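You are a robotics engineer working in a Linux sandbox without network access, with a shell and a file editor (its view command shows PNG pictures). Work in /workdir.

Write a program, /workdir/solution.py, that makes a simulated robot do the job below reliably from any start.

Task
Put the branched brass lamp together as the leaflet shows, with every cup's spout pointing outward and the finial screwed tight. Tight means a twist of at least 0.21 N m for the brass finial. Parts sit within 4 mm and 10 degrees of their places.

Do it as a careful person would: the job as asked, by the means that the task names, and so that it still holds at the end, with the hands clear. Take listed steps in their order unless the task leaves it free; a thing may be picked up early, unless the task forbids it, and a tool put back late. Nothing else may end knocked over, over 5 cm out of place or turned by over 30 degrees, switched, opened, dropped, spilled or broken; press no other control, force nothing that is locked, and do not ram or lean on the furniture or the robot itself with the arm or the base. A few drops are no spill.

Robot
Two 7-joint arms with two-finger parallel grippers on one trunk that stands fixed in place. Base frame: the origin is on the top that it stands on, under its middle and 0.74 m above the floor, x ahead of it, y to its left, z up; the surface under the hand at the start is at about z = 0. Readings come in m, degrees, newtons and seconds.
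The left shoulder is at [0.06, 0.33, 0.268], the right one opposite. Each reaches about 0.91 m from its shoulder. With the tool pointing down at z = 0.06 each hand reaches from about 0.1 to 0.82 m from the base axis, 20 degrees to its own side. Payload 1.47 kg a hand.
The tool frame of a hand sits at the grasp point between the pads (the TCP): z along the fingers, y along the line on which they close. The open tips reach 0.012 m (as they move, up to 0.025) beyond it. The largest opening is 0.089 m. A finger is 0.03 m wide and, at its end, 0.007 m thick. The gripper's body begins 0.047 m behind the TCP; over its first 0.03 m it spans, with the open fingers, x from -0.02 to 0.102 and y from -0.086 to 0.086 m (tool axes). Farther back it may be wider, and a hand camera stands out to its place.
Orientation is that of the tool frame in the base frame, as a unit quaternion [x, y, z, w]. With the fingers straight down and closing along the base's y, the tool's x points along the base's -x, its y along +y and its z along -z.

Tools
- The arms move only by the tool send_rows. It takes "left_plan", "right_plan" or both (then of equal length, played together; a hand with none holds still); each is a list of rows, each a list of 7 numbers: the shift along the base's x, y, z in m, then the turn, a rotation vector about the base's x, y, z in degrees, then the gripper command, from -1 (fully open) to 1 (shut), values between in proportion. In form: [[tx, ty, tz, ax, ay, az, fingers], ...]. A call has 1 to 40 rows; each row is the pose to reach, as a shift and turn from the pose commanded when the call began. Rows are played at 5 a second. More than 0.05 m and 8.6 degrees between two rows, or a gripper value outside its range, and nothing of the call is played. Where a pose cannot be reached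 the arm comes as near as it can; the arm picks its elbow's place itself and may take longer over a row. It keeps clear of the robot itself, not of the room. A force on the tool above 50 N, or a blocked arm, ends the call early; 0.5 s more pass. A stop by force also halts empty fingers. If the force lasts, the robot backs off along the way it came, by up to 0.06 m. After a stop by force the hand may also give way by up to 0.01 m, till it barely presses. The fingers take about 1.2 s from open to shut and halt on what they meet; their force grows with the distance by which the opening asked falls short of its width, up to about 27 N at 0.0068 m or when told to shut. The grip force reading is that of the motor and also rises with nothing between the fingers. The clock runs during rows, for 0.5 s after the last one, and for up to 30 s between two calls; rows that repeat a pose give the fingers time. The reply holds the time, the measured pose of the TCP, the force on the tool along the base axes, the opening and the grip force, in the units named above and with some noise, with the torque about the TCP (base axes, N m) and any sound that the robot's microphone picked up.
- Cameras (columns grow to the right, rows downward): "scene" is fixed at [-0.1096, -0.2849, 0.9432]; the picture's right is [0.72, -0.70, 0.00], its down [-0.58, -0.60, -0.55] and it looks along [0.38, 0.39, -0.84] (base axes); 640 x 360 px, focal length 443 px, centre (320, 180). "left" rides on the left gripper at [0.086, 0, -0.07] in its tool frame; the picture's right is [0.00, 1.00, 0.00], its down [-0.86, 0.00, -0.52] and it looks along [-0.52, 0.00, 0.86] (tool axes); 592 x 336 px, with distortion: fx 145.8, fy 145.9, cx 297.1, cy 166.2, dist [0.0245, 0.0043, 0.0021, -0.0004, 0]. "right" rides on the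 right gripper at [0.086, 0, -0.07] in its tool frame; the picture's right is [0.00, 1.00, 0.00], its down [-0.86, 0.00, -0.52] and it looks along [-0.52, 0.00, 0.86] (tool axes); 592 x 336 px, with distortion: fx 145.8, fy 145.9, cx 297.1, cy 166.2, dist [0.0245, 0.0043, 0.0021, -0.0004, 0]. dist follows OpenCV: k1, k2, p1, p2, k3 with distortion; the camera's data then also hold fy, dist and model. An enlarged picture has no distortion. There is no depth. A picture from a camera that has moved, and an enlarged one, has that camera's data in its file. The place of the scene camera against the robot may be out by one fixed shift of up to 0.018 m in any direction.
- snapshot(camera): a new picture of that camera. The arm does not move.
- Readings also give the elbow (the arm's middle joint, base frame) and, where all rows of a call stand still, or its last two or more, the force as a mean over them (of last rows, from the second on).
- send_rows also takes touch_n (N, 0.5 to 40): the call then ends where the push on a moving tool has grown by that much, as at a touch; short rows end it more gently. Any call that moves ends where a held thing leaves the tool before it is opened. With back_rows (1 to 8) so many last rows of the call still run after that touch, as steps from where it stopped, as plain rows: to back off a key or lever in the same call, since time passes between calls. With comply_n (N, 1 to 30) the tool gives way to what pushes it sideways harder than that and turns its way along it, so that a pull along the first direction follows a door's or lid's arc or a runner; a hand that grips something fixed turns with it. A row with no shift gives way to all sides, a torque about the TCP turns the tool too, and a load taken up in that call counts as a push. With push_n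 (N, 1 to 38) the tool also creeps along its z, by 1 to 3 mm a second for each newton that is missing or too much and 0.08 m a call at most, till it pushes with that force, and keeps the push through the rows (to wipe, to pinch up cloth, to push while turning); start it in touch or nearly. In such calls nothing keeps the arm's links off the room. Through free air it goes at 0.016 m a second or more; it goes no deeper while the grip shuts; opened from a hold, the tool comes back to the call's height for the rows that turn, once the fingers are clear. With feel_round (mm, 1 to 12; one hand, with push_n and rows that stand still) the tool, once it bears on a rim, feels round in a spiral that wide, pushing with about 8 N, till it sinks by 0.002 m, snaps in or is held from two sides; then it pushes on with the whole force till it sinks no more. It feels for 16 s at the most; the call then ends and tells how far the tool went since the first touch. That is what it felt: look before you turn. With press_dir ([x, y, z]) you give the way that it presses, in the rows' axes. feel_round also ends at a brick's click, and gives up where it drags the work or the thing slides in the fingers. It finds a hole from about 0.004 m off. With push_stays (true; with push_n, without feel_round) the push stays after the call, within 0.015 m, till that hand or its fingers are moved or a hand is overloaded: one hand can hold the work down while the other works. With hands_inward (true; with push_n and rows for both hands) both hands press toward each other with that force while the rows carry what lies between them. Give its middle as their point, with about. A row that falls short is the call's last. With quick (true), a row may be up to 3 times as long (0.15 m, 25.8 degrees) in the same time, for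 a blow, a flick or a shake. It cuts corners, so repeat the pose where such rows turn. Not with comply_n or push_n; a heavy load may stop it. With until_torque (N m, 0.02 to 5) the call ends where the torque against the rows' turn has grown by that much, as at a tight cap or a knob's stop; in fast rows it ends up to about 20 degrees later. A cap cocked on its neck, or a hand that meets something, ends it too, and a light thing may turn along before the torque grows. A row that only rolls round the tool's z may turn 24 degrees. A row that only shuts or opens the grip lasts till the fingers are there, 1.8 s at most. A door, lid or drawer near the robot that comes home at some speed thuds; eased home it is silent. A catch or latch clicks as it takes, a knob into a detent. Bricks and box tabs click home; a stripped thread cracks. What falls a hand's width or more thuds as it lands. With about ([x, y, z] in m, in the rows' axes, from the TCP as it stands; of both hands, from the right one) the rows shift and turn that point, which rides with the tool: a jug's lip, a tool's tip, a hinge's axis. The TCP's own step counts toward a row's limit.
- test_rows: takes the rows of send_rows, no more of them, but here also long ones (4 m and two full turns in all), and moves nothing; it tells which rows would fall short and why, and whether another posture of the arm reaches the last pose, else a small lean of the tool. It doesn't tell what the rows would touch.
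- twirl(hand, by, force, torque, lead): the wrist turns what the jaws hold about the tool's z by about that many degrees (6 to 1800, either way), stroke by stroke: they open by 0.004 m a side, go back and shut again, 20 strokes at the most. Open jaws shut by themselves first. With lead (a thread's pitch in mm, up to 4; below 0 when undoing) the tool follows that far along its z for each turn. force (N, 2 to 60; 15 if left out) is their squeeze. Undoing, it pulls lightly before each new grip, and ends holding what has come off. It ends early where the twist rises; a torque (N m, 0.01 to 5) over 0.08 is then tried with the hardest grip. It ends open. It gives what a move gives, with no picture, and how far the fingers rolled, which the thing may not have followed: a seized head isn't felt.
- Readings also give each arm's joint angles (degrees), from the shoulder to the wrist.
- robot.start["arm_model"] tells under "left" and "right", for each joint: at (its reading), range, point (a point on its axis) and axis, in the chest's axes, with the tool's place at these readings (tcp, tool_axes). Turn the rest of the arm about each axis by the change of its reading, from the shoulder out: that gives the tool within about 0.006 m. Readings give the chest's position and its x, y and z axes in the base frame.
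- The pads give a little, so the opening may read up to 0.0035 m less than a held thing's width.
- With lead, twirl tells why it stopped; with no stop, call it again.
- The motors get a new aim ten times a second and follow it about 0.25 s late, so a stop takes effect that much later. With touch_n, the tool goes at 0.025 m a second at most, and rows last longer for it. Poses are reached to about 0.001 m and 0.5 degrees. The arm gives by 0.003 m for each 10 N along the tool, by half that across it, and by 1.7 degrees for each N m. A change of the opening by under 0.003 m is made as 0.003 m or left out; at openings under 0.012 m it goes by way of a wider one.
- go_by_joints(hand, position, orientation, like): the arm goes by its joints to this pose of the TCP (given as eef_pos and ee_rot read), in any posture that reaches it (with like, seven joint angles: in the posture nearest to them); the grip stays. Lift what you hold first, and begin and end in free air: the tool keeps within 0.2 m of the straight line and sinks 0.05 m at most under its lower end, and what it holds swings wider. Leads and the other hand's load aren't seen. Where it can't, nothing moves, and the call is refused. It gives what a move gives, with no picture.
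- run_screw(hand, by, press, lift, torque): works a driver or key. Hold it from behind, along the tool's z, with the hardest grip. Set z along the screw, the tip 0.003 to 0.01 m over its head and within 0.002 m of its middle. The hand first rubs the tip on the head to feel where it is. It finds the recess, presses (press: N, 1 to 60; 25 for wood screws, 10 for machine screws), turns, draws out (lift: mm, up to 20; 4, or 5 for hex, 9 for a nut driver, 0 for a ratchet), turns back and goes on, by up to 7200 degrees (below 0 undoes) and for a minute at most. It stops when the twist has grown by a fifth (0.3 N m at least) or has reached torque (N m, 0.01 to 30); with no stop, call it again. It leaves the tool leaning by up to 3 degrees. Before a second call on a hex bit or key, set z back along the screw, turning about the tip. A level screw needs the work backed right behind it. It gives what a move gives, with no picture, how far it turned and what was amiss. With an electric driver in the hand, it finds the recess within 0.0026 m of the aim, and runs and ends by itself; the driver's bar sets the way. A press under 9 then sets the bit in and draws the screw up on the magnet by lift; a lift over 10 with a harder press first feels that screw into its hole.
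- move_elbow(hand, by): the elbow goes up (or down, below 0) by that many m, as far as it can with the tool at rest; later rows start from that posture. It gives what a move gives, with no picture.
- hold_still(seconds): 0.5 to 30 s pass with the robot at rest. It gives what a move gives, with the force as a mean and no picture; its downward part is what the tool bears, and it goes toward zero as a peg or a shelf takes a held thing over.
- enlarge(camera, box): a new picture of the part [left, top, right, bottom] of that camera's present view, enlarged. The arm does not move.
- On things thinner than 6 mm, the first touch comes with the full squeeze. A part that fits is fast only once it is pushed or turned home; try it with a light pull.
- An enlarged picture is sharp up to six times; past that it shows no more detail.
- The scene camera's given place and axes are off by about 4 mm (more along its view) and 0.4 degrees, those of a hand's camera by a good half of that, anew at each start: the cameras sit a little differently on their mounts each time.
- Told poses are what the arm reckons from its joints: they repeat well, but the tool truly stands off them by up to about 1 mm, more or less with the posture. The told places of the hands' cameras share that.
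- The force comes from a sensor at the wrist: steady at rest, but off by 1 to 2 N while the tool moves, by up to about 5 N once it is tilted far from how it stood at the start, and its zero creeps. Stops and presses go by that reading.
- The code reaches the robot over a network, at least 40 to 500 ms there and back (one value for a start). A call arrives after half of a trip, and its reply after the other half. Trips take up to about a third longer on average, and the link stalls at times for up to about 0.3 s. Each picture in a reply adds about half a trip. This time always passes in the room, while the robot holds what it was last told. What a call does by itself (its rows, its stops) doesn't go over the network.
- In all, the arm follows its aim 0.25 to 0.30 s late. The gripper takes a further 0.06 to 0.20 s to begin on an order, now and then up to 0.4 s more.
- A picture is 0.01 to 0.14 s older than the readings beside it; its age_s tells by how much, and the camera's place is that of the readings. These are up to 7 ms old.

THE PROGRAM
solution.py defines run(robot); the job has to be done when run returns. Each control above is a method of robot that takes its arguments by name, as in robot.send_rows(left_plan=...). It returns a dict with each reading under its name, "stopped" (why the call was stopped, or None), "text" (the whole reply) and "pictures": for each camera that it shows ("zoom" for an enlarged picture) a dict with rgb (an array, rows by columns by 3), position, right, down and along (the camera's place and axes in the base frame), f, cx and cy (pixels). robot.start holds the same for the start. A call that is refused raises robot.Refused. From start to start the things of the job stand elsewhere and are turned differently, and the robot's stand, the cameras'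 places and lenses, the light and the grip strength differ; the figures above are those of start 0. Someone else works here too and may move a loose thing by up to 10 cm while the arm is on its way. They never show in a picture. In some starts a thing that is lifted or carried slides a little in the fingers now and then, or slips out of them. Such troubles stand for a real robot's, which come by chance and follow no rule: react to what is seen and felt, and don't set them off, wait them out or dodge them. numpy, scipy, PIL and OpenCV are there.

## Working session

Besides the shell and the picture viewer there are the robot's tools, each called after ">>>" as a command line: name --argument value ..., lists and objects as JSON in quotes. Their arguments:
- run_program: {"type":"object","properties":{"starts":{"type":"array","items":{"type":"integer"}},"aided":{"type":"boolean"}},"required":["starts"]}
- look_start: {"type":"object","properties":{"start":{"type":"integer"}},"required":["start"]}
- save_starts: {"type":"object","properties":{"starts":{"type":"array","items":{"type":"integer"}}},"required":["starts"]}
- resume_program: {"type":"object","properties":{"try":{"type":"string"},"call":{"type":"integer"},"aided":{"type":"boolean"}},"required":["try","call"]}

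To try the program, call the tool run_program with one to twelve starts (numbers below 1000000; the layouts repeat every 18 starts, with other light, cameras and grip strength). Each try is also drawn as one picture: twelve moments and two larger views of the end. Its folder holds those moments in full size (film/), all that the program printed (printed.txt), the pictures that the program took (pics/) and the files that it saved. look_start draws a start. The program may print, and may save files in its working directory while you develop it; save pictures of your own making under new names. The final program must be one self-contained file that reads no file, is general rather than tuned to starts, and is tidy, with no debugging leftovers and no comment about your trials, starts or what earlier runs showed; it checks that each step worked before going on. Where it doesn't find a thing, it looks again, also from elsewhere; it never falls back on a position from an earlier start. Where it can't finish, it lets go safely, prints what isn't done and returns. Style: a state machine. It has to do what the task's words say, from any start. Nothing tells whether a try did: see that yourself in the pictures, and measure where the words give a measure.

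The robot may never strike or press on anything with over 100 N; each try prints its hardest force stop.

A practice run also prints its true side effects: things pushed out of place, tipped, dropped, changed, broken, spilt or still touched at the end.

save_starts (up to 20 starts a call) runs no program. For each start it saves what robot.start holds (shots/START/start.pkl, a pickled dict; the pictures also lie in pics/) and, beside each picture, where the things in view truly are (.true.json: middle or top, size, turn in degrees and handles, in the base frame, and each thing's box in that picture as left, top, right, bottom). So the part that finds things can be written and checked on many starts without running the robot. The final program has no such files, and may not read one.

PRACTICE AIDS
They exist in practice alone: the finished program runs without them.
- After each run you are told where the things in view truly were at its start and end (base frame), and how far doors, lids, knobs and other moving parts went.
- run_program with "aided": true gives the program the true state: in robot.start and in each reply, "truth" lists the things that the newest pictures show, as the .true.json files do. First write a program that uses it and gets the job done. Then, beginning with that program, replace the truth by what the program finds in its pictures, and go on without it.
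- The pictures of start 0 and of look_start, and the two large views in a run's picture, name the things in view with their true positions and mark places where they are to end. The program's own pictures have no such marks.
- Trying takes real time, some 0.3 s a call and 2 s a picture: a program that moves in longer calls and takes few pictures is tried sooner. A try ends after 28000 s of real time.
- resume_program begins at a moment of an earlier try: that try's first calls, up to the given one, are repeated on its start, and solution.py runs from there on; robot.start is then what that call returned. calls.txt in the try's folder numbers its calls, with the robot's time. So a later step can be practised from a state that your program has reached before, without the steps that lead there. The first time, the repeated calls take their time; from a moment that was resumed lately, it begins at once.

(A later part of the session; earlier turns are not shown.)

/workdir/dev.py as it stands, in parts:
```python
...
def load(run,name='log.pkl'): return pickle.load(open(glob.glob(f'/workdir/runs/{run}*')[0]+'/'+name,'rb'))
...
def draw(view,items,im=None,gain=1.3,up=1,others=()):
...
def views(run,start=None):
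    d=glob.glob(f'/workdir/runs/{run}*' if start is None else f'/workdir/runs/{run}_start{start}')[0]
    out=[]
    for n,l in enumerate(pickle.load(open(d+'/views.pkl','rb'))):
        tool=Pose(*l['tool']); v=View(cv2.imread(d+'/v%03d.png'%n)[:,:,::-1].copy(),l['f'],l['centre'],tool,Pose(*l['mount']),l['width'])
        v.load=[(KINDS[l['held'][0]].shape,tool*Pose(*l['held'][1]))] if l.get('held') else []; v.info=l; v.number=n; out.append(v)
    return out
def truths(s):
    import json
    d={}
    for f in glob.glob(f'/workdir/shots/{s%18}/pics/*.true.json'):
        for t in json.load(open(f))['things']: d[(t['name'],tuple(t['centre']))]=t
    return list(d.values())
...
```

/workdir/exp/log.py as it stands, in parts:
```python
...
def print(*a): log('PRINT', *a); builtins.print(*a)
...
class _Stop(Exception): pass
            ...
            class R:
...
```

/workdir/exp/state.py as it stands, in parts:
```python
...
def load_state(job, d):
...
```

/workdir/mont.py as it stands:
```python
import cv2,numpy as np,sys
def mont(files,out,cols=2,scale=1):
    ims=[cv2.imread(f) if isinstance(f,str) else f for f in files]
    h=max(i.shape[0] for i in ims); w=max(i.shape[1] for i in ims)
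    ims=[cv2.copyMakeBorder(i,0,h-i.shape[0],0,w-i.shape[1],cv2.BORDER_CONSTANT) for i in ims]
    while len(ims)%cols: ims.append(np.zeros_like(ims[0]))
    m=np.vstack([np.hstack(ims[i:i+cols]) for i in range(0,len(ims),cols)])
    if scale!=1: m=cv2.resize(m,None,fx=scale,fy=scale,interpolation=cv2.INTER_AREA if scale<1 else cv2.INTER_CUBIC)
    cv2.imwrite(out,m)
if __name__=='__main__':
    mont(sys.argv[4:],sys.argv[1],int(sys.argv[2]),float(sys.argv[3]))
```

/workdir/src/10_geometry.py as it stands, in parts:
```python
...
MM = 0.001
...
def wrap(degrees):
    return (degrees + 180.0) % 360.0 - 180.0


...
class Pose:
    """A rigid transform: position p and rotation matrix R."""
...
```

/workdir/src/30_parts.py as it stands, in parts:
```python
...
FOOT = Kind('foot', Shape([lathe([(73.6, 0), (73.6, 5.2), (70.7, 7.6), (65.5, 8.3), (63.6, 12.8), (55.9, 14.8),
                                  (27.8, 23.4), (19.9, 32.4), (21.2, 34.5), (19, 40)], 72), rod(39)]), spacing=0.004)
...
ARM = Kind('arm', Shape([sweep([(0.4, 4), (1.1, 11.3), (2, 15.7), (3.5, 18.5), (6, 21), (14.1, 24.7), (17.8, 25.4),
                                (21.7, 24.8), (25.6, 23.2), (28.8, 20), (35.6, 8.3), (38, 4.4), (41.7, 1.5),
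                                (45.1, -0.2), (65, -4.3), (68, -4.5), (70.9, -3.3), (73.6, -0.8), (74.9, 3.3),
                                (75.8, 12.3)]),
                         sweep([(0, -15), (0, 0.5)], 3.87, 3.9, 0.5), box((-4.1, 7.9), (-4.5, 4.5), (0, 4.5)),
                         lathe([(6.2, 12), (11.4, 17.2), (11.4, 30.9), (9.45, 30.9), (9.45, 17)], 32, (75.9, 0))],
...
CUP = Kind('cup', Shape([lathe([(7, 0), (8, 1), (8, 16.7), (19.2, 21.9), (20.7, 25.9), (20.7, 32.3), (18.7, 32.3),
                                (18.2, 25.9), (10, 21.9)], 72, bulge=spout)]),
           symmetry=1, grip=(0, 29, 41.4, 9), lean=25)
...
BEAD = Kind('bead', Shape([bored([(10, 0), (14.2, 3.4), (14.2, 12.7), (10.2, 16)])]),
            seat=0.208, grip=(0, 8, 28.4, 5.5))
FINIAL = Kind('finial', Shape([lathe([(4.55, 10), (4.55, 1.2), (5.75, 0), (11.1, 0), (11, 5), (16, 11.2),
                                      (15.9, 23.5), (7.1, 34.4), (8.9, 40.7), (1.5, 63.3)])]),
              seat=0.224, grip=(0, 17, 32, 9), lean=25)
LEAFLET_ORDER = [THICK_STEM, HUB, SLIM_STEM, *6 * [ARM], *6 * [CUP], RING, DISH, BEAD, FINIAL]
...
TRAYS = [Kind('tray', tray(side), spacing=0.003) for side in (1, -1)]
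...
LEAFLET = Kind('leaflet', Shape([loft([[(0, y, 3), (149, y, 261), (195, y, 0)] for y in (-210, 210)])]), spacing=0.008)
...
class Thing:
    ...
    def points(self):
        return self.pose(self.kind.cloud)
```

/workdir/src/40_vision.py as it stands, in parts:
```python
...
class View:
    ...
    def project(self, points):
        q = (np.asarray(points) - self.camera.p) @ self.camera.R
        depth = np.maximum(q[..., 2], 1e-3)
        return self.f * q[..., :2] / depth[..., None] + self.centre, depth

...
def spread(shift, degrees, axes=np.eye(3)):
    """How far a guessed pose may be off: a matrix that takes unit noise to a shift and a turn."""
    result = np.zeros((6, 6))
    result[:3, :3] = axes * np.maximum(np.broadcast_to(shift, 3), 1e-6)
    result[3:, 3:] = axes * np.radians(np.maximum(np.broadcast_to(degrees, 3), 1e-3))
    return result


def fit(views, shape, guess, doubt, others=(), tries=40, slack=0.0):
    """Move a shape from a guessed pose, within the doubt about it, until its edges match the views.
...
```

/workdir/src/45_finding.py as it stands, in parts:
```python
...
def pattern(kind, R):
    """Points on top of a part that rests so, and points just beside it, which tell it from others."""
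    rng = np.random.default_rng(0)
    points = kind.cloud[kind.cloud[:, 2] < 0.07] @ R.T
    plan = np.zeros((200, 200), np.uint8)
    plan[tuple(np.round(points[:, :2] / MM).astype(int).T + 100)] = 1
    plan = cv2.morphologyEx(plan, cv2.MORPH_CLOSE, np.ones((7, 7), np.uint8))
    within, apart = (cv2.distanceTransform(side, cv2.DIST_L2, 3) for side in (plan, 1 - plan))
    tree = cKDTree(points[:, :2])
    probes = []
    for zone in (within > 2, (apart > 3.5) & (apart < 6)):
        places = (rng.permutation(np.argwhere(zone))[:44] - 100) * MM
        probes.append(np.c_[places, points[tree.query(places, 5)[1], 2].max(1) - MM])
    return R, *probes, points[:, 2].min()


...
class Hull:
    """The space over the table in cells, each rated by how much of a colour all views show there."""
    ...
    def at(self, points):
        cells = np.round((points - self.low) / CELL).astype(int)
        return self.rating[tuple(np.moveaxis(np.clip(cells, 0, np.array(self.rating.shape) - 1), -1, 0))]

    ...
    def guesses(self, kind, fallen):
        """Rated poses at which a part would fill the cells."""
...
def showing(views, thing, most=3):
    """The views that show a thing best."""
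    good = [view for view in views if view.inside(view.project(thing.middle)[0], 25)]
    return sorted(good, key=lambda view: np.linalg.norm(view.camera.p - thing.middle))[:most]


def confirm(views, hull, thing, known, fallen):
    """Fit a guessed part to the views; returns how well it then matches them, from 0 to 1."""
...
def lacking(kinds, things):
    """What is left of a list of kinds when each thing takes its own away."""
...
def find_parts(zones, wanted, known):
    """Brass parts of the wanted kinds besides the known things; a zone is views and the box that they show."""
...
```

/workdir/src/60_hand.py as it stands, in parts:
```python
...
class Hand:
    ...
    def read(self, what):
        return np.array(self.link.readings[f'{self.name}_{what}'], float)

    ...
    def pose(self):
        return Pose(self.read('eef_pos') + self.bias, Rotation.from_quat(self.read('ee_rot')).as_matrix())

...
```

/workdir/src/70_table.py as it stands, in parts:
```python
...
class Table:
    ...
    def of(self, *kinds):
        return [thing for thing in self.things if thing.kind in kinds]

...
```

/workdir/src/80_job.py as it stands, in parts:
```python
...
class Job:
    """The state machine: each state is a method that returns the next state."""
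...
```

>>> run_program --starts '[0,1,2,3,4,5,6,7,8]' --aided true

```text
start 0: the program ran to its end; ended at 69 s after 97 calls; force stops 0; side effects: none; picture: runs/011_start0/film.png
truly, at the start (base frame, m): brass lamp foot middle [0.304, 0.119, 0.118], turned -111.0 degrees; thick brass stem middle [0.435, 0.32, 0.029], turned -90.0 degrees; brass hub middle [0.438, 0.415, 0.014], turned -90.0 degrees; slim brass stem middle [0.438, 0.505, 0.034], turned -90.0 degrees; wide brass ring middle [0.33, 0.312, 0.011], turned -90.0 degrees; brass oil dish middle [0.422, -0.1, 0.016], turned -90.0 degrees; small brass bead middle [0.438, -0.205, 0.012], turned -90.0 degrees; oil cup middle [0.26, -0.145, 0.02], turned 0.0 degrees; lamp arm middle [0.44, -0.018, 0.018], turned 178.0 degrees; oil cup middle [0.26, -0.072, 0.02], turned 0.0 degrees; lamp arm middle [0.337, -0.279, 0.035], turned 84.0 degrees; oil cup middle [0.327, -0.11, 0.02], turned 0.0 degrees; lamp arm middle [0.458, 0.229, 0.018], turned -109.0 degrees; oil cup middle [0.26, 0.385, 0.02], turned 0.0 degrees; lamp arm middle [0.348, 0.614, 0.009], turned -39.0 degrees; oil cup middle [0.26, 0.312, 0.02], turned 0.0 degrees
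truly, at the end (base frame, m): brass lamp foot middle [0.304, 0.119, 0.118], turned -111.0 degrees; thick brass stem middle [0.435, 0.32, 0.029], turned -90.0 degrees; brass hub middle [0.438, 0.415, 0.014], turned -90.0 degrees; slim brass stem middle [0.438, 0.505, 0.034], turned -90.0 degrees; wide brass ring middle [0.33, 0.312, 0.011], turned -90.0 degrees; brass oil dish middle [0.422, -0.1, 0.016], turned -90.0 degrees; small brass bead middle [0.438, -0.205, 0.012], turned -90.0 degrees; lamp arm middle [0.239, -0.29, 0.014], turned 158.0 degrees; oil cup middle [0.26, -0.145, 0.02], turned 0.0 degrees; lamp arm middle [0.44, -0.018, 0.018], turned 178.0 degrees; oil cup middle [0.26, -0.072, 0.02], turned 0.0 degrees; lamp arm middle [0.337, -0.279, 0.035], turned 84.0 degrees; oil cup middle [0.327, -0.11, 0.02], turned 0.0 degrees; lamp arm middle [0.458, 0.229, 0.018], turned -109.0 degrees; oil cup middle [0.26, 0.385, 0.02], turned 0.0 degrees; lamp arm middle [0.348, 0.614, 0.009], turned -39.0 degrees

start 1: the program ran to its end; ended at 89 s after 95 calls; force stops 0; side effects: none; picture: runs/011_start1/film.png
truly, at the start (base frame, m): brass lamp foot middle [0.295, -0.07, 0.118], turned -55.0 degrees; thick brass stem middle [0.435, 0.12, 0.029], turned -90.0 degrees; brass hub middle [0.438, 0.215, 0.014], turned -90.0 degrees; slim brass stem middle [0.438, 0.305, 0.034], turned -90.0 degrees; wide brass ring middle [0.33, 0.112, 0.011], turned -90.0 degrees; brass oil dish middle [0.398, -0.293, 0.016], turned -86.0 degrees; small brass bead middle [0.422, -0.397, 0.012], turned -86.0 degrees; lamp arm middle [0.525, -0.427, 0.018], turned 147.0 degrees; oil cup middle [0.24, -0.35, 0.02], turned 4.0 degrees; lamp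 arm middle [0.268, -0.519, 0.021], turned 149.0 degrees; oil cup middle [0.235, -0.277, 0.02], turned 4.0 degrees; lamp arm middle [0.382, -0.56, 0.018], turned -125.0 degrees; oil cup middle [0.304, -0.31, 0.02], turned 4.0 degrees; lamp arm middle [0.225, 0.364, 0.027], turned -112.0 degrees; oil cup middle [0.26, 0.185, 0.02], turned 0.0 degrees; lamp arm middle [0.531, 0.291, 0.018], turned 151.0 degrees
truly, at the end (base frame, m): brass lamp foot middle [0.295, -0.07, 0.118], turned -55.0 degrees; thick brass stem middle [0.435, 0.12, 0.029], turned -90.0 degrees; brass hub middle [0.438, 0.215, 0.014], turned -90.0 degrees; slim brass stem middle [0.438, 0.305, 0.034], turned -90.0 degrees; wide brass ring middle [0.33, 0.112, 0.011], turned -90.0 degrees; brass oil dish middle [0.398, -0.293, 0.016], turned -86.0 degrees; small brass bead middle [0.422, -0.397, 0.012], turned -86.0 degrees; lamp arm middle [0.525, -0.427, 0.018], turned 147.0 degrees; oil cup middle [0.24, -0.35, 0.02], turned 4.0 degrees; lamp arm middle [0.268, -0.519, 0.021], turned 149.0 degrees; oil cup middle [0.235, -0.277, 0.02], turned 4.0 degrees; lamp arm middle [0.382, -0.56, 0.018], turned -125.0 degrees; oil cup middle [0.304, -0.31, 0.02], turned 4.0 degrees; lamp arm middle [0.225, 0.364, 0.027], turned -112.0 degrees; oil cup middle [0.26, 0.185, 0.02], turned 0.0 degrees; lamp arm middle [0.531, 0.291, 0.018], turned 151.0 degrees

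start 2: the program ran to its end; ended at 67 s after 96 calls; force stops 0; side effects: none; picture: runs/011_start2/film.png
truly, at the start (base frame, m): brass lamp foot middle [0.31, 0.11, 0.118], turned -76.0 degrees; thick brass stem middle [0.435, 0.27, 0.029], turned -90.0 degrees; brass hub middle [0.438, 0.365, 0.014], turned -90.0 degrees; slim brass stem middle [0.438, 0.455, 0.034], turned -90.0 degrees; wide brass ring middle [0.33, 0.262, 0.011], turned -90.0 degrees; brass oil dish middle [0.422, -0.15, 0.016], turned -90.0 degrees; small brass bead middle [0.438, -0.255, 0.012], turned -90.0 degrees; lamp arm middle [0.238, -0.336, 0.014], turned -25.0 degrees; oil cup middle [0.26, -0.195, 0.02], turned 0.0 degrees; lamp arm middle [0.298, -0.042, 0.018], turned -22.0 degrees; oil cup middle [0.26, -0.122, 0.02], turned 0.0 degrees; lamp arm middle [0.369, -0.337, 0.022], turned -127.0 degrees; oil cup middle [0.327, -0.16, 0.02], turned 0.0 degrees; lamp arm middle [0.187, 0.491, 0.019], turned -174.0 degrees; oil cup middle [0.26, 0.335, 0.02], turned 0.0 degrees; lamp arm middle [0.362, 0.416, 0.026], turned 59.0 degrees
truly, at the end (base frame, m): brass lamp foot middle [0.31, 0.11, 0.118], turned -76.0 degrees; thick brass stem middle [0.435, 0.27, 0.029], turned -90.0 degrees; brass hub middle [0.438, 0.365, 0.014], turned -90.0 degrees; slim brass stem middle [0.438, 0.455, 0.034], turned -90.0 degrees; wide brass ring middle [0.33, 0.262, 0.011], turned -90.0 degrees; brass oil dish middle [0.422, -0.15, 0.016], turned -90.0 degrees; small brass bead middle [0.438, -0.255, 0.012], turned -90.0 degrees; lamp arm middle [0.238, -0.336, 0.014], turned -25.0 degrees; oil cup middle [0.26, -0.195, 0.02], turned 0.0 degrees; lamp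 arm middle [0.298, -0.042, 0.018], turned -22.0 degrees; oil cup middle [0.26, -0.122, 0.02], turned 0.0 degrees; lamp arm middle [0.369, -0.337, 0.022], turned -127.0 degrees; oil cup middle [0.327, -0.16, 0.02], turned 0.0 degrees; lamp arm middle [0.187, 0.491, 0.019], turned -174.0 degrees; oil cup middle [0.26, 0.335, 0.02], turned 0.0 degrees; lamp arm middle [0.362, 0.416, 0.026], turned 59.0 degrees

start 3: the program ran to its end; ended at 86 s after 97 calls; force stops 0; side effects: none; picture: runs/011_start3/film.png
truly, at the start (base frame, m): brass lamp foot middle [0.328, -0.012, 0.118], turned -83.0 degrees; thick brass stem middle [0.442, 0.158, 0.029], turned -88.0 degrees; brass hub middle [0.442, 0.253, 0.014], turned -88.0 degrees; slim brass stem middle [0.439, 0.343, 0.034], turned -88.0 degrees; wide brass ring middle [0.338, 0.147, 0.011], turned -88.0 degrees; brass oil dish middle [0.381, -0.231, 0.016], turned -83.0 degrees; small brass bead middle [0.409, -0.333, 0.012], turned -83.0 degrees; lamp arm middle [0.366, -0.506, 0.009], turned -19.0 degrees; oil cup middle [0.226, -0.295, 0.02], turned 7.0 degrees; lamp arm middle [0.292, -0.39, 0.034], turned -83.0 degrees; oil cup middle [0.217, -0.223, 0.02], turned 7.0 degrees; lamp arm middle [0.51, -0.408, 0.018], turned -141.0 degrees; oil cup middle [0.288, -0.252, 0.02], turned 7.0 degrees; lamp arm middle [0.506, 0.426, 0.018], turned -165.0 degrees; oil cup middle [0.266, 0.217, 0.02], turned 2.0 degrees; lamp arm middle [0.189, 0.356, 0.019], turned -166.0 degrees
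truly, at the end (base frame, m): brass lamp foot middle [0.328, -0.012, 0.118], turned -83.0 degrees; thick brass stem middle [0.442, 0.158, 0.029], turned -88.0 degrees; brass hub middle [0.442, 0.253, 0.014], turned -88.0 degrees; slim brass stem middle [0.439, 0.343, 0.034], turned -88.0 degrees; wide brass ring middle [0.338, 0.147, 0.011], turned -88.0 degrees; brass oil dish middle [0.381, -0.231, 0.016], turned -83.0 degrees; small brass bead middle [0.409, -0.333, 0.012], turned -83.0 degrees; lamp arm middle [0.366, -0.506, 0.009], turned -19.0 degrees; oil cup middle [0.226, -0.295, 0.02], turned 7.0 degrees; lamp arm middle [0.292, -0.39, 0.034], turned -83.0 degrees; oil cup middle [0.217, -0.223, 0.02], turned 7.0 degrees; lamp arm middle [0.51, -0.408, 0.018], turned -141.0 degrees; oil cup middle [0.288, -0.252, 0.02], turned 7.0 degrees; lamp arm middle [0.506, 0.426, 0.018], turned -165.0 degrees; oil cup middle [0.266, 0.217, 0.02], turned 2.0 degrees; lamp arm middle [0.189, 0.356, 0.019], turned -166.0 degrees

start 4: the program ran to its end; ended at 104 s after 96 calls; force stops 0; side effects: none; picture: runs/011_start4/film.png
truly, at the start (base frame, m): brass lamp foot middle [0.309, 0.018, 0.118], turned -90.0 degrees; thick brass stem middle [0.366, 0.202, 0.029], turned -96.0 degrees; brass hub middle [0.38, 0.296, 0.014], turned -96.0 degrees; slim brass stem middle [0.39, 0.385, 0.034], turned -96.0 degrees; wide brass ring middle [0.261, 0.206, 0.011], turned -96.0 degrees; brass oil dish middle [0.36, -0.173, 0.016], turned -93.0 degrees; small brass bead middle [0.371, -0.279, 0.012], turned -93.0 degrees; lamp arm middle [0.175, -0.307, 0.032], turned -67.0 degrees; oil cup middle [0.196, -0.209, 0.02], turned -3.0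 degrees; lamp arm middle [0.246, -0.314, 0.034], turned -93.0 degrees; oil cup middle [0.2, -0.136, 0.02], turned -3.0 degrees; lamp arm middle [0.431, -0.415, 0.018], turned 14.0 degrees; oil cup middle [0.265, -0.178, 0.02], turned -3.0 degrees; lamp arm middle [0.216, 0.387, 0.034], turned 84.0 degrees; oil cup middle [0.2, 0.286, 0.02], turned -6.0 degrees; lamp arm middle [0.361, 0.401, 0.013], turned 63.0 degrees
truly, at the end (base frame, m): brass lamp foot middle [0.309, 0.018, 0.118], turned -90.0 degrees; thick brass stem middle [0.366, 0.202, 0.029], turned -96.0 degrees; brass hub middle [0.38, 0.296, 0.014], turned -96.0 degrees; slim brass stem middle [0.39, 0.385, 0.034], turned -96.0 degrees; wide brass ring middle [0.261, 0.206, 0.011], turned -96.0 degrees; brass oil dish middle [0.36, -0.173, 0.016], turned -93.0 degrees; small brass bead middle [0.371, -0.279, 0.012], turned -93.0 degrees; lamp arm middle [0.175, -0.307, 0.032], turned -67.0 degrees; oil cup middle [0.196, -0.209, 0.02], turned -3.0 degrees; lamp arm middle [0.246, -0.314, 0.034], turned -93.0 degrees; oil cup middle [0.2, -0.136, 0.02], turned -3.0 degrees; lamp arm middle [0.431, -0.415, 0.018], turned 14.0 degrees; oil cup middle [0.265, -0.178, 0.02], turned -3.0 degrees; lamp arm middle [0.216, 0.387, 0.034], turned 84.0 degrees; oil cup middle [0.2, 0.286, 0.02], turned -6.0 degrees; lamp arm middle [0.361, 0.401, 0.013], turned 63.0 degrees

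start 5: the program ran to its end; ended at 63 s after 97 calls; force stops 0; side effects: none; picture: runs/011_start5/film.png
truly, at the start (base frame, m): brass lamp foot middle [0.308, 0.04, 0.118], turned -70.0 degrees; thick brass stem middle [0.434, 0.265, 0.029], turned -88.0 degrees; brass hub middle [0.434, 0.36, 0.014], turned -88.0 degrees; slim brass stem middle [0.431, 0.45, 0.034], turned -88.0 degrees; wide brass ring middle [0.33, 0.253, 0.011], turned -88.0 degrees; brass oil dish middle [0.422, -0.15, 0.016], turned -90.0 degrees; small brass bead middle [0.438, -0.255, 0.012], turned -90.0 degrees; lamp arm middle [0.536, -0.283, 0.018], turned 128.0 degrees; oil cup middle [0.26, -0.195, 0.02], turned 0.0 degrees; lamp arm middle [0.247, -0.304, 0.025], turned 58.0 degrees; oil cup middle [0.26, -0.122, 0.02], turned 0.0 degrees; lamp arm middle [0.438, -0.007, 0.018], turned -92.0 degrees; oil cup middle [0.327, -0.16, 0.02], turned 0.0 degrees; lamp arm middle [0.284, 0.511, 0.018], turned 2.0 degrees; oil cup middle [0.257, 0.324, 0.02], turned 2.0 degrees; lamp arm middle [0.418, 0.548, 0.018], turned -53.0 degrees
truly, at the end (base frame, m): brass lamp foot middle [0.308, 0.04, 0.118], turned -70.0 degrees; thick brass stem middle [0.434, 0.265, 0.029], turned -88.0 degrees; brass hub middle [0.434, 0.36, 0.014], turned -88.0 degrees; slim brass stem middle [0.431, 0.45, 0.034], turned -88.0 degrees; wide brass ring middle [0.33, 0.253, 0.011], turned -88.0 degrees; brass oil dish middle [0.422, -0.15, 0.016], turned -90.0 degrees; small brass bead middle [0.438, -0.255, 0.012], turned -90.0 degrees; lamp arm middle [0.536, -0.283, 0.018], turned 128.0 degrees; oil cup middle [0.26, -0.195, 0.02], turned 0.0 degrees; lamp arm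 middle [0.247, -0.304, 0.025], turned 58.0 degrees; oil cup middle [0.26, -0.122, 0.02], turned 0.0 degrees; lamp arm middle [0.438, -0.007, 0.018], turned -92.0 degrees; oil cup middle [0.327, -0.16, 0.02], turned 0.0 degrees; lamp arm middle [0.284, 0.511, 0.018], turned 2.0 degrees; oil cup middle [0.257, 0.324, 0.02], turned 2.0 degrees; lamp arm middle [0.418, 0.548, 0.018], turned -53.0 degrees

start 6: the program ran to its end; ended at 74 s after 97 calls; force stops 0; side effects: none; picture: runs/011_start6/film.png
truly, at the start (base frame, m): brass lamp foot middle [0.28, 0.015, 0.118], turned -106.0 degrees; thick brass stem middle [0.386, 0.218, 0.029], turned -90.0 degrees; brass hub middle [0.389, 0.313, 0.014], turned -90.0 degrees; slim brass stem middle [0.389, 0.403, 0.034], turned -90.0 degrees; wide brass ring middle [0.281, 0.21, 0.011], turned -90.0 degrees; brass oil dish middle [0.372, -0.196, 0.016], turned -88.0 degrees; small brass bead middle [0.392, -0.3, 0.012], turned -88.0 degrees; lamp arm middle [0.129, -0.19, 0.018], turned -95.0 degrees; oil cup middle [0.212, -0.247, 0.02], turned 2.0 degrees; lamp arm middle [0.485, -0.373, 0.018], turned -79.0 degrees; oil cup middle [0.209, -0.174, 0.02], turned 2.0 degrees; lamp arm middle [0.207, -0.434, 0.022], turned -47.0 degrees; oil cup middle [0.278, -0.209, 0.02], turned 2.0 degrees; lamp arm middle [0.174, 0.473, 0.018], turned 11.0 degrees; oil cup middle [0.212, 0.283, 0.02], turned 0.0 degrees; lamp arm middle [0.466, 0.448, 0.018], turned -106.0 degrees
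truly, at the end (base frame, m): brass lamp foot middle [0.28, 0.015, 0.118], turned -106.0 degrees; thick brass stem middle [0.386, 0.218, 0.029], turned -90.0 degrees; brass hub middle [0.389, 0.313, 0.014], turned -90.0 degrees; slim brass stem middle [0.389, 0.403, 0.034], turned -90.0 degrees; wide brass ring middle [0.281, 0.21, 0.011], turned -90.0 degrees; brass oil dish middle [0.372, -0.196, 0.016], turned -88.0 degrees; small brass bead middle [0.392, -0.3, 0.012], turned -88.0 degrees; lamp arm middle [0.129, -0.19, 0.018], turned -95.0 degrees; oil cup middle [0.212, -0.247, 0.02], turned 2.0 degrees; lamp arm middle [0.485, -0.373, 0.018], turned -79.0 degrees; oil cup middle [0.209, -0.174, 0.02], turned 2.0 degrees; lamp arm middle [0.207, -0.434, 0.022], turned -47.0 degrees; oil cup middle [0.278, -0.209, 0.02], turned 2.0 degrees; lamp arm middle [0.174, 0.473, 0.018], turned 11.0 degrees; oil cup middle [0.212, 0.283, 0.02], turned 0.0 degrees; lamp arm middle [0.466, 0.448, 0.018], turned -106.0 degrees

start 7: the program ran to its end; ended at 69 s after 97 calls; force stops 0; side effects: none; picture: runs/011_start7/film.png
truly, at the start (base frame, m): brass lamp foot middle [0.357, 0.094, 0.118], turned -85.0 degrees; thick brass stem middle [0.435, 0.27, 0.029], turned -90.0 degrees; brass hub middle [0.438, 0.365, 0.014], turned -90.0 degrees; slim brass stem middle [0.438, 0.455, 0.034], turned -90.0 degrees; wide brass ring middle [0.33, 0.262, 0.011], turned -90.0 degrees; brass oil dish middle [0.398, -0.115, 0.016], turned -81.0 degrees; small brass bead middle [0.431, -0.216, 0.012], turned -81.0 degrees; lamp arm middle [0.267, -0.284, 0.034], turned -81.0 degrees; oil cup middle [0.246, -0.185, 0.02], turned 9.0 degrees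; lamp arm middle [0.316, -0.276, 0.034], turned -81.0 degrees; oil cup middle [0.234, -0.113, 0.02], turned 9.0 degrees; lamp arm middle [0.52, -0.221, 0.009], turned -100.0 degrees; oil cup middle [0.306, -0.14, 0.02], turned 9.0 degrees; lamp arm middle [0.267, 0.471, 0.035], turned -93.0 degrees; oil cup middle [0.26, 0.335, 0.02], turned 0.0 degrees; lamp arm middle [0.176, 0.451, 0.018], turned -131.0 degrees
truly, at the end (base frame, m): brass lamp foot middle [0.357, 0.094, 0.118], turned -85.0 degrees; thick brass stem middle [0.435, 0.27, 0.029], turned -90.0 degrees; brass hub middle [0.438, 0.365, 0.014], turned -90.0 degrees; slim brass stem middle [0.438, 0.455, 0.034], turned -90.0 degrees; wide brass ring middle [0.33, 0.262, 0.011], turned -90.0 degrees; brass oil dish middle [0.398, -0.115, 0.016], turned -81.0 degrees; small brass bead middle [0.431, -0.216, 0.012], turned -81.0 degrees; lamp arm middle [0.267, -0.284, 0.034], turned -81.0 degrees; oil cup middle [0.246, -0.185, 0.02], turned 9.0 degrees; lamp arm middle [0.316, -0.276, 0.034], turned -81.0 degrees; oil cup middle [0.234, -0.113, 0.02], turned 9.0 degrees; lamp arm middle [0.52, -0.221, 0.009], turned -100.0 degrees; oil cup middle [0.306, -0.14, 0.02], turned 9.0 degrees; lamp arm middle [0.267, 0.471, 0.035], turned -93.0 degrees; oil cup middle [0.26, 0.335, 0.02], turned 0.0 degrees; lamp arm middle [0.176, 0.451, 0.018], turned -131.0 degrees

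start 8: the program ran to its end; ended at 104 s after 96 calls; force stops 0; side effects: none; picture: runs/011_start8/film.png
truly, at the start (base frame, m): brass lamp foot middle [0.362, 0.072, 0.118], turned -85.0 degrees; thick brass stem middle [0.435, 0.27, 0.029], turned -90.0 degrees; brass hub middle [0.438, 0.365, 0.014], turned -90.0 degrees; slim brass stem middle [0.438, 0.455, 0.034], turned -90.0 degrees; wide brass ring middle [0.33, 0.262, 0.011], turned -90.0 degrees; brass oil dish middle [0.426, -0.144, 0.016], turned -87.0 degrees; small brass bead middle [0.447, -0.248, 0.012], turned -87.0 degrees; lamp arm middle [0.258, -0.357, 0.021], turned 117.0 degrees; oil cup middle [0.267, -0.197, 0.02], turned 3.0 degrees; lamp arm middle [0.327, -0.303, 0.025], turned 105.0 degrees; oil cup middle [0.264, -0.124, 0.02], turned 3.0 degrees; lamp arm middle [0.54, -0.334, 0.018], turned -34.0 degrees; oil cup middle [0.332, -0.159, 0.02], turned 3.0 degrees; lamp arm middle [0.28, 0.477, 0.018], turned 68.0 degrees; oil cup middle [0.26, 0.335, 0.02], turned 0.0 degrees; lamp arm middle [0.505, 0.452, 0.018], turned 107.0 degrees
truly, at the end (base frame, m): brass lamp foot middle [0.362, 0.072, 0.118], turned -85.0 degrees; thick brass stem middle [0.435, 0.27, 0.029], turned -90.0 degrees; brass hub middle [0.438, 0.365, 0.014], turned -90.0 degrees; slim brass stem middle [0.438, 0.455, 0.034], turned -90.0 degrees; wide brass ring middle [0.33, 0.262, 0.011], turned -90.0 degrees; brass oil dish middle [0.426, -0.144, 0.016], turned -87.0 degrees; small brass bead middle [0.447, -0.248, 0.012], turned -87.0 degrees; lamp arm middle [0.258, -0.357, 0.021], turned 117.0 degrees; oil cup middle [0.267, -0.197, 0.02], turned 3.0 degrees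; lamp arm middle [0.327, -0.303, 0.025], turned 105.0 degrees; oil cup middle [0.264, -0.124, 0.02], turned 3.0 degrees; lamp arm middle [0.54, -0.334, 0.018], turned -34.0 degrees; oil cup middle [0.332, -0.159, 0.02], turned 3.0 degrees; lamp arm middle [0.28, 0.477, 0.018], turned 68.0 degrees; oil cup middle [0.26, 0.335, 0.02], turned 0.0 degrees; lamp arm middle [0.505, 0.452, 0.018], turned 107.0 degrees
```

```bash
cd /workdir; cat >> dev.py <<'E'
def rundir(run,s): return glob.glob(f'/workdir/runs/{run}*_start{s}')[0]
class FakeRobot:
    Refused=KeyError
    def __init__(self,start): self.start=start
def offline(run,s,k=-1):
    d=rundir(run,s); job=Job(FakeRobot(pickle.load(open(d+'/start.pkl','rb'))))
    st=pickle.load(open(d+'/states.pkl','rb')); state=load_state(job,st[k][1]); return job,state
def mm(v): return np.round(np.asarray(v)*1e3,1)
E
cat > t14.py <<'E'
from dev import *
for s in eval(sys.argv[2]):
    job,state=offline(sys.argv[1],s); T=job.table; P=T.of(FOOT,*LEAFLET_ORDER); E=[]
    print(s,state.__name__,len(P),[k.name for k in lacking([FOOT]+LEAFLET_ORDER,P)],len(T.of(*TRAYS)),end=' ')
    for t in truths(s):
        p=min(P,key=lambda p:np.linalg.norm(p.middle-t['centre'])); e=(p.middle-t['centre'])*1e3; E.append(np.abs(e))
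        if np.linalg.norm(e)>8 or p.kind.name.split()[0] not in t['name'] or (p.kind in (CUP,ARM) and abs(wrap(p.pose.yaw-t['yaw']))>6 and t['tilt']<30) or abs(p.pose.tilt-t['tilt'])>5: print('\n     ',t['name'],p.kind.name,np.round(e,1),t['yaw'],round(p.pose.yaw),t['tilt'],round(p.pose.tilt),end=' ')
    print(np.median(E,0).round(1))
E
python3 t14.py 011 "range(9)"; cat runs/011_start0/log.txt | cut -c1-150; cat runs/011_*/printed.txt
```

```text
0 choose 20 [] 2 [1.7 1.5 0.7]
1 choose 20 [] 2 [1.  0.7 0.8]
2 choose 20 [] 2 [0.7 0.3 0.4]
3 choose 19 ['finial'] 2 [1.6 1.6 0.7]
4 choose 20 [] 2 [1.4 0.8 1.1]
5 choose 20 [] 2 [1.7 2.1 1. ]
6 choose 19 ['finial'] 2 [0.4 1.2 0.9]
7 choose 20 [] 2 [0.6 0.3 0.9]
8 choose 20 [] 2 [1.7 0.6 0.7]
 STATE prepare left None 0 cpu 0.0 
  22.8 #13 STATE survey left None 0 cpu 0.3 
  67.7 #97    find 1.00 (0.94, 'hub') [436.2 416.4  13.4] tilt 0 yaw 30
  67.7 #97    find 1.00 (0.95, 'cup') [257.9 313.3  21.1] tilt 0 yaw -1
  67.7 #97    find 1.00 (0.93, 'cup') [258.6 386.2  20.7] tilt 0 yaw 0
  67.7 #97    find 0.99 (0.83, 'ring') [328.4 313.5  12.4] tilt 0 yaw 0
  67.7 #97    find 0.98 (0.92, 'cup') [325.3 381.2  20.9] tilt 0 yaw 0
  67.7 #97    find 0.96 (0.93, 'foot') [301.9 120.2 117.6] tilt 0 yaw -0
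  67.7 #97    find 0.95 (0.9, 'thick stem') [433.2 321.5  28. ] tilt 0 yaw 0
  67.7 #97    find 0.95 (0.88, 'cup') [257.7 -70.2  19.7] tilt 0 yaw -0
  67.7 #97    find 0.85 (0.93, 'slim stem') [436.1 507.3  32.2] tilt 0 yaw 0
  67.7 #97    find 0.73 (0.78, 'cup') [ 324.5 -107.7   20.1] tilt 0 yaw 4
  67.7 #97    find 0.72 (0.85, 'dish') [423.2 -94.2  16.9] tilt 1 yaw 36
  67.7 #97    find 0.98 (0.95, 'cup') [ 258.8 -146.6   20. ] tilt 0 yaw 0
  67.7 #97    find 0.97 (0.93, 'cup') [ 325.9 -111.8   20.3] tilt 0 yaw 0
  67.7 #97    find 0.97 (0.76, 'finial') [ 436.8 -276.6   32.1] tilt 0 yaw -0
  67.7 #97    find 0.95 (0.95, 'bead') [ 436.8 -206.9   11.1] tilt 0 yaw -0
  67.7 #97    find 0.92 (0.84, 'arm') [456.1 229.9  16.4] tilt 9 yaw -109
  67.7 #97    find 0.84 (0.96, 'arm') [424.5 597.7  13.4] tilt 90 yaw 80
  67.7 #97    find 0.81 (0.94, 'arm') [346.5 613.6   9.1] tilt 90 yaw -39
  67.7 #97    find 0.78 (0.9, 'arm') [437.2 -16.6  17.9] tilt 7 yaw 178
  67.7 #97    find 0.96 (0.9, 'arm') [ 237.8 -292.4   13.5] tilt 97 yaw 157
  67.7 #97    find 0.74 (0.93, 'arm') [ 335.7 -281.    34.8] tilt 3 yaw 84
  67.7 #97    find 0.80 (0.76, 'finial') [ 436.8 -276.6   32.1] tilt 0 yaw -0
  67.7 #97 STATE choose left None 1 cpu 18.6 
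```

```bash
cd /workdir; grep -h finial runs/011_*/log.txt | cut -c1-100; cat > t15.py <<'E'
from dev import *
ims=[]
for s in (3,6,0):
    job,_=offline('011',s); V=views('011',s); T=job.table
    b=T.of(BEAD)[0]; tr=[t for t in T.of(*TRAYS) if t.pose.p[1]<0][0]
    t=Thing(FINIAL,Pose(b.pose.p+tr.pose.R@[0,-.07,0]))
    W=showing(V[-4:],t,4); r=fit(W[:3],FINIAL.shape,t.pose,spread(.002,[.5,.5,0]),slack=.001); print(r.found,r.count)
    for v in W:
        r=fit([v],FINIAL.shape,r.pose,spread([.001,.001,0],0))
        c=v.project(r.pose(FINIAL.shape.middle))[0].astype(int)*4
        im=draw(v,[(FINIAL.shape,r.pose)],gain=2,up=4); ims.append(im[max(c[1]-190,0):c[1]+190,max(c[0]-220,0):c[0]+220])
mont(ims,'m0.png',4)
E
python3 t15.py
```

```text
  67.7 #97    find 0.97 (0.76, 'finial') [ 436.8 -276.6   32.1] tilt 0 yaw -0
  67.7 #97    find 0.80 (0.76, 'finial') [ 436.8 -276.6   32.1] tilt 0 yaw -0
  84.7 #95    find 0.78 (0.63, 'finial') [498.9 308.7  28.7] tilt 0 yaw -0
  84.7 #95    find 0.61 (0.8, 'finial') [ 424.4 -466.8   32.5] tilt 0 yaw -0
  84.7 #95    find 0.61 (0.8, 'finial') [ 424.4 -466.8   32.5] tilt 0 yaw -0
  66.0 #96    find 0.98 (0.73, 'finial') [ 439.1 -325.4   32. ] tilt 0 yaw 0
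  66.0 #96    find 0.83 (0.73, 'finial') [ 439.1 -325.4   32. ] tilt 0 yaw 0
  98.9 #96    find 0.64 (0.71, 'finial') [ 366.1 -349.7   31.9] tilt 0 yaw 0
  61.6 #97    find 0.79 (0.72, 'finial') [ 437.5 -324.6   31.7] tilt 0 yaw 0
  61.6 #97    find 0.79 (0.72, 'finial') [ 437.5 -324.6   31.7] tilt 0 yaw 0
  67.7 #97    find 0.99 (0.8, 'finial') [ 437.8 -284.8   32.2] tilt 0 yaw 0
  67.7 #97    find 0.81 (0.8, 'finial') [ 437.8 -284.8   32.2] tilt 0 yaw 0
  98.4 #96    find 0.99 (0.7, 'finial') [ 450.2 -317.    31.9] tilt 0 yaw 0
  98.4 #96    find 0.79 (0.7, 'finial') [ 450.2 -317.    31.9] tilt 0 yaw 0
0.8528138528138528 231
0.7851239669421488 242
0.8322147651006712 149
```

View /workdir/m0.png

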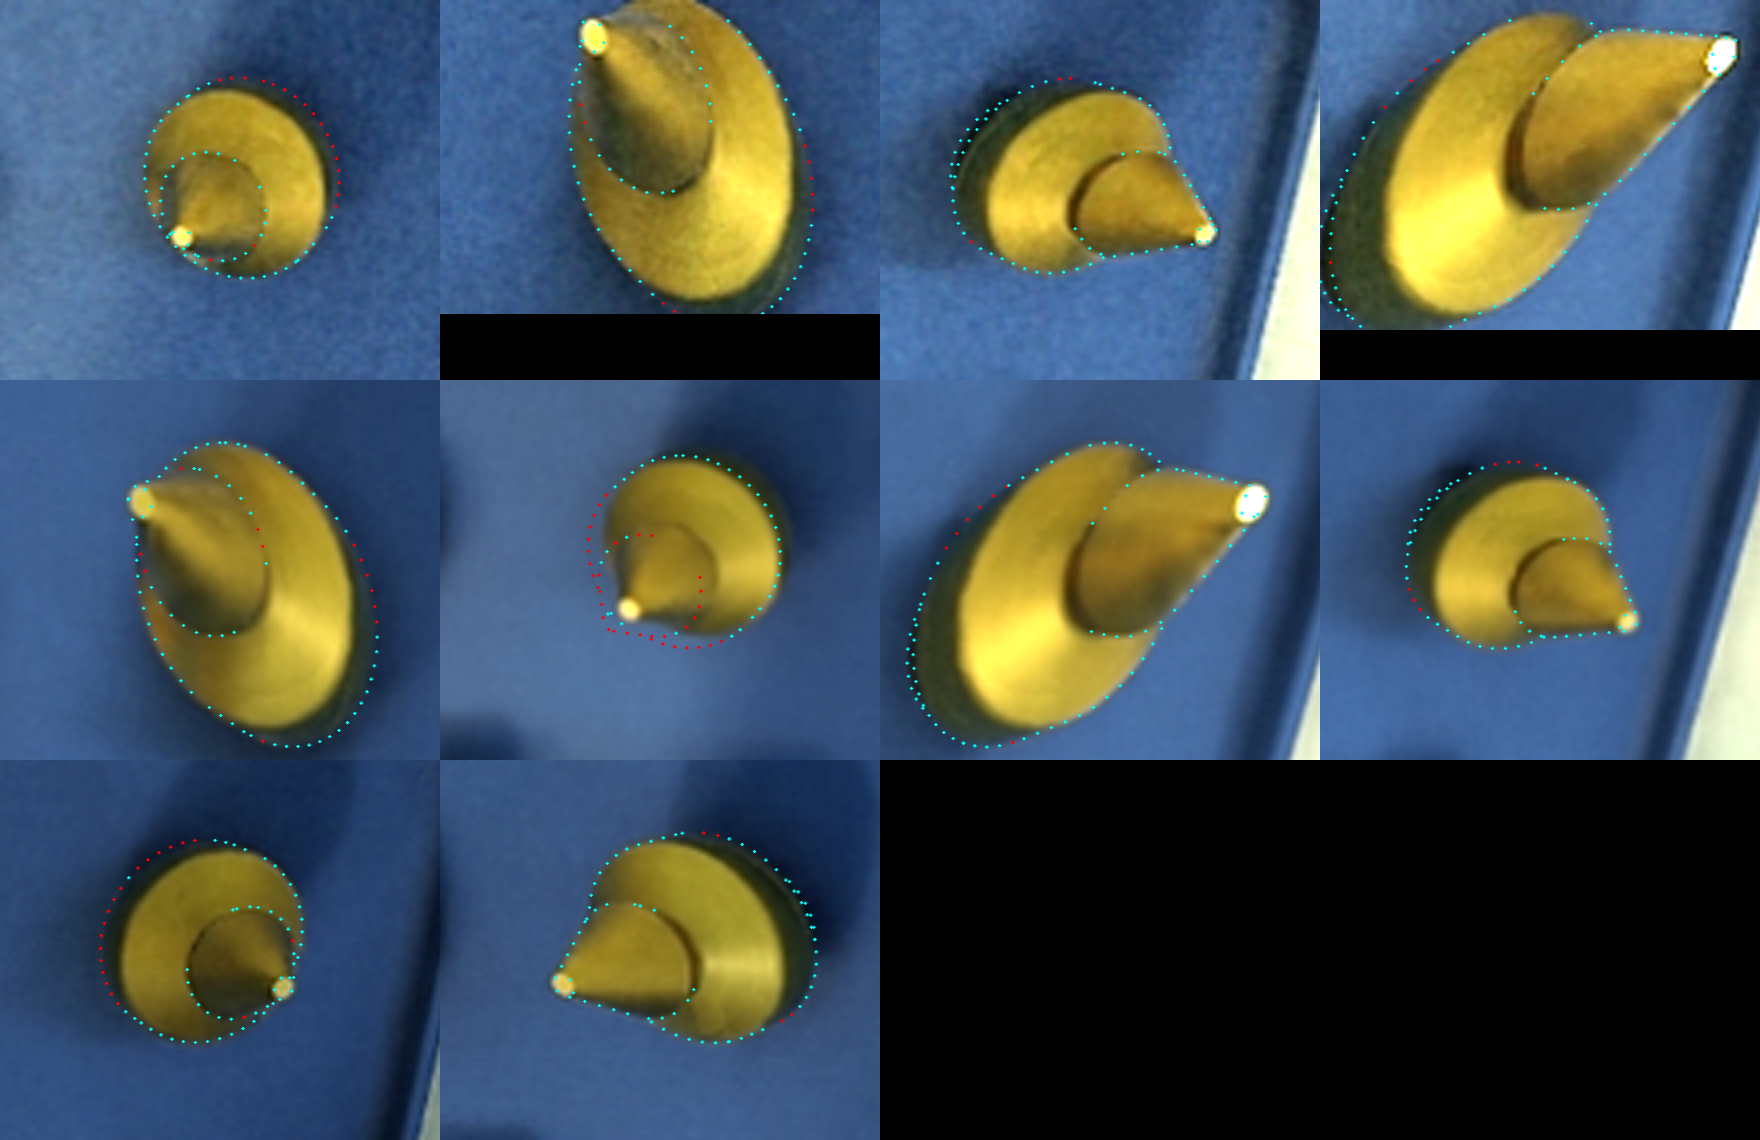

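```bash
cd /workdir; sed -i 's/(8.9, 40.7), (1.5, 63.3)\])\]),/(8.9, 40.7), (1.5, 63.3)])], crease=35),/' src/30_parts.py; cat > t15.py <<'E'
from dev import *
for s in (3,6,0,1,4,8):
    job,_=offline('011',s); V=views('011',s); T=job.table
    b=T.of(BEAD)[0]; tr=[t for t in T.of(*TRAYS) if t.pose.p[1]<0][0]
    t=Thing(FINIAL,Pose(b.pose.p+tr.pose.R@[0,-.07,0]))
    h=Hull(V[-4:],'brass',(.02,-.72,0),(.68,.12,.07),[])
    m=confirm(V[-4:],h,t,[],False); r=fit(showing(V[-4:],t),FINIAL.shape,t.pose,spread(.002,[.5,.5,0]),slack=.001)
    _,i,o,l=pattern(FINIAL,np.eye(3))
    print(s,'%.2f %.2f'%(m,r.found),mm(t.pose.p),h.at(t.pose.p+i).mean(),h.at(t.pose.p+o).mean(),[(round(float(a),2),mm(g.pose.p-t.pose.p)) for a,g in h.guesses(FINIAL,False) if np.linalg.norm(g.pose.p-t.pose.p)<.03])
    print(h.at(t.pose.p+i[:12]).round(1))
print(mm(i[:12]))
E
python3 t15.py
```

```text
3 0.64 0.88 [ 417.7 -401.4    2.6] 0.45090637 0.01944247 [(0.63, array([ 1.3,  0.4, -3.5]))]
[0.1 0.9 0.2 0.4 0.1 0.7 0.6 0.4 0.5 0.1 0.2 1. ]
6 0.66 0.86 [ 395.3 -368.7    1.2] 0.47371522 0.020292269 [(0.63, array([ 1.2,  0.2, -2.2]))]
[0.2 0.2 0.2 0.2 0.2 1.  1.  0.3 1.  0.5 0.2 1. ]
0 0.75 0.86 [ 436.6 -276.7    2. ] 0.58589005 0.0034090912 [(0.8, array([ 2.4,  0.7, -3. ]))]
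[0.1 1.  0.9 0.  0.  0.9 1.  0.2 0.  0.2 0.2 0.2]
1 0.74 0.98 [ 424.3 -466.8    2.4] 0.48980787 0.013388774 [(0.61, array([ 2.2,  3.3, -3.4]))]
[0.7 0.8 1.  0.3 0.1 0.2 0.3 1.  0.1 0.1 0.2 0.3]
4 0.77 0.85 [ 365.9 -349.7    1.2] 0.5899477 0.019416062 [(0.64, array([ 3.1, -1.3, -2.2]))]
[0.4 1.  0.2 0.1 0.1 1.  1.  0.4 0.2 0.7 0.2 1. ]
8 0.64 0.83 [ 450.1 -317.1    1.7] 0.5374289 0.003550952 [(0.79, array([ 1.4,  1.1, -2.7]))]
[0.  0.8 1.  0.1 0.  0.2 1.  1.  0.2 0.2 0.2 0.6]
[[ -4.   -4.   53.5]
 [-12.   -2.   28.4]
 [  9.    4.   39. ]
 [ -3.    2.   58.3]
 [ -6.    1.   51.5]
 [ -9.    9.   25.9]
 [ 10.   -8.   27.7]
 [  1.   -6.   51.6]
 [ -1.   -2.   62.3]
 [ -9.   -5.   39.4]
 [  1.   11.    5.1]
 [ -8.    7.   30.2]]
```

```bash
cd /workdir; python3 - <<'E'
p='/workdir/src/45_finding.py'; s=open(p).read()
s=s.replace('''    tree = cKDTree(points[:, :2])
    probes = []''','''    tree, lowest = cKDTree(points[:, :2]), points[:, 2].min()
    heights = lowest + 0.88 * (points[:, 2] - lowest)
    probes = []''').replace("points[tree.query(places, 5)[1], 2].max(1) - MM","heights[tree.query(places, 5)[1]].max(1)").replace("return R, *probes, points[:, 2].min()","return R, *probes, lowest")
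s=s.replace("Points on top of a part","Points just under the top of a part")
open(p,'w').write(s)
E
python3 t15.py | head -12 | grep -v '^\['; cat > t16.py <<'E'
from dev import *
import dev
run=sys.argv[1]
for s in eval(sys.argv[2]):
    job,_=offline(run,s); V=views(run,s)[-8:]; T=job.table; M=[]
    dev.TRACE=lambda w,top,tr,t: M.append((max(tr)[0],t))
    zones=[(V[:4],(.02,-.12,0),(.68,.72,.07)),(V[4:],(.02,-.72,0),(.68,.12,.07))]
    t0=time.time(); P=find_parts(zones,[FOOT]+LEAFLET_ORDER,T.of(LEAFLET)); E=[]
    print(s,'%.0fs'%(time.time()-t0),len(P),'low',sorted((m,t.kind.name) for m,t in M if t in P)[:3],'false',sorted((m,t.kind.name) for m,t in M if not any(p.kind is t.kind and np.linalg.norm(p.middle-t.middle)<.01 for p in P))[-2:],end=' ')
    for t in truths(s):
        p=min(P,key=lambda p:np.linalg.norm(p.middle-t['centre'])); e=(p.middle-t['centre'])*1e3; E.append(np.abs(e))
        if np.linalg.norm(e)>8 or p.kind.name.split()[0] not in t['name'] or (p.kind in (CUP,ARM) and abs(wrap(p.pose.yaw-t['yaw']))>6 and t['tilt']<30) or abs(p.pose.tilt-t['tilt'])>5: print('\n     ',t['name'],p.kind.name,np.round(e,1),t['yaw'],round(p.pose.yaw),t['tilt'],round(p.pose.tilt),end=' ')
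    print(np.median(E,0).round(1))
E
export OMP_NUM_THREADS=1; (python3 t16.py 011 0,1,2,3,4 > /tmp/a.txt & python3 t16.py 011 5,6,7,8 > /tmp/b.txt; wait); cat /tmp/a.txt /tmp/b.txt
```

```text
3 0.82 0.88 [ 417.7 -401.4    2.6] 0.6823321 0.01944247 [(0.79, array([ 1.3,  0.4, -3. ]))]
6 0.84 0.86 [ 395.3 -368.7    1.2] 0.74993193 0.021131825 [(0.84, array([ 1.2,  0.2, -1.7]))]
0 0.87 0.86 [ 436.6 -276.7    2. ] 0.7190831 0.003604978 [(0.87, array([ 2.4,  0.7, -2.5]))]
1 0.86 0.98 [ 424.3 -466.8    2.4] 0.59898525 0.016129835 [(0.7, array([ 2.2, -1.7, -2.8]))]
4 0.85 0.85 [ 365.9 -349.7    1.2] 0.8321295 0.022073943 [(0.85, array([ 0.6, -1.3, -1.7]))]
8 0.80 0.83 [ 450.1 -317.1    1.7] 0.70868754 0.0063331244 [(0.88, array([ 1.4,  1.1, -2.1]))]
0 11s 20 low [(0.83, 'arm'), (0.85, 'dish'), (0.85, 'finial')] false [(0.55, 'bead'), (0.58, 'finial')] [1.7 1.5 0.6]
1 9s 20 low [(0.81, 'bead'), (0.83, 'arm'), (0.85, 'arm')] false [(0.53, 'bead'), (0.59, 'bead')] [1.  0.7 0.7]
2 11s 20 low [(0.8, 'finial'), (0.86, 'cup'), (0.86, 'dish')] false [(0.5, 'bead'), (0.52, 'finial')] [0.7 0.4 0.4]
3 9s 20 low [(0.78, 'bead'), (0.81, 'slim stem'), (0.84, 'ring')] false [(0.51, 'bead'), (0.63, 'bead')] [1.5 1.5 0.5]
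4 9s 20 low [(0.83, 'bead'), (0.84, 'finial'), (0.86, 'cup')] false [(0.52, 'bead'), (0.59, 'bead')] [1.5 0.8 0.5]
5 10s 20 low [(0.84, 'arm'), (0.84, 'finial'), (0.86, 'slim stem')] false [(0.4, 'cup'), (0.45, 'bead')] [1.7 2.  0.9]
6 9s 20 low [(0.8, 'bead'), (0.85, 'finial'), (0.87, 'arm')] false [(0.6, 'bead'), (0.67, 'bead')] [0.2 1.1 1.2]
7 10s 20 low [(0.84, 'finial'), (0.86, 'cup'), (0.86, 'ring')] false [(0.53, 'bead'), (0.57, 'bead')] [0.6 0.3 0.7]
8 8s 20 low [(0.83, 'cup'), (0.83, 'finial'), (0.87, 'cup')] false [(0.42, 'bead'), (0.49, 'bead')] [1.9 0.6 0.6]
```

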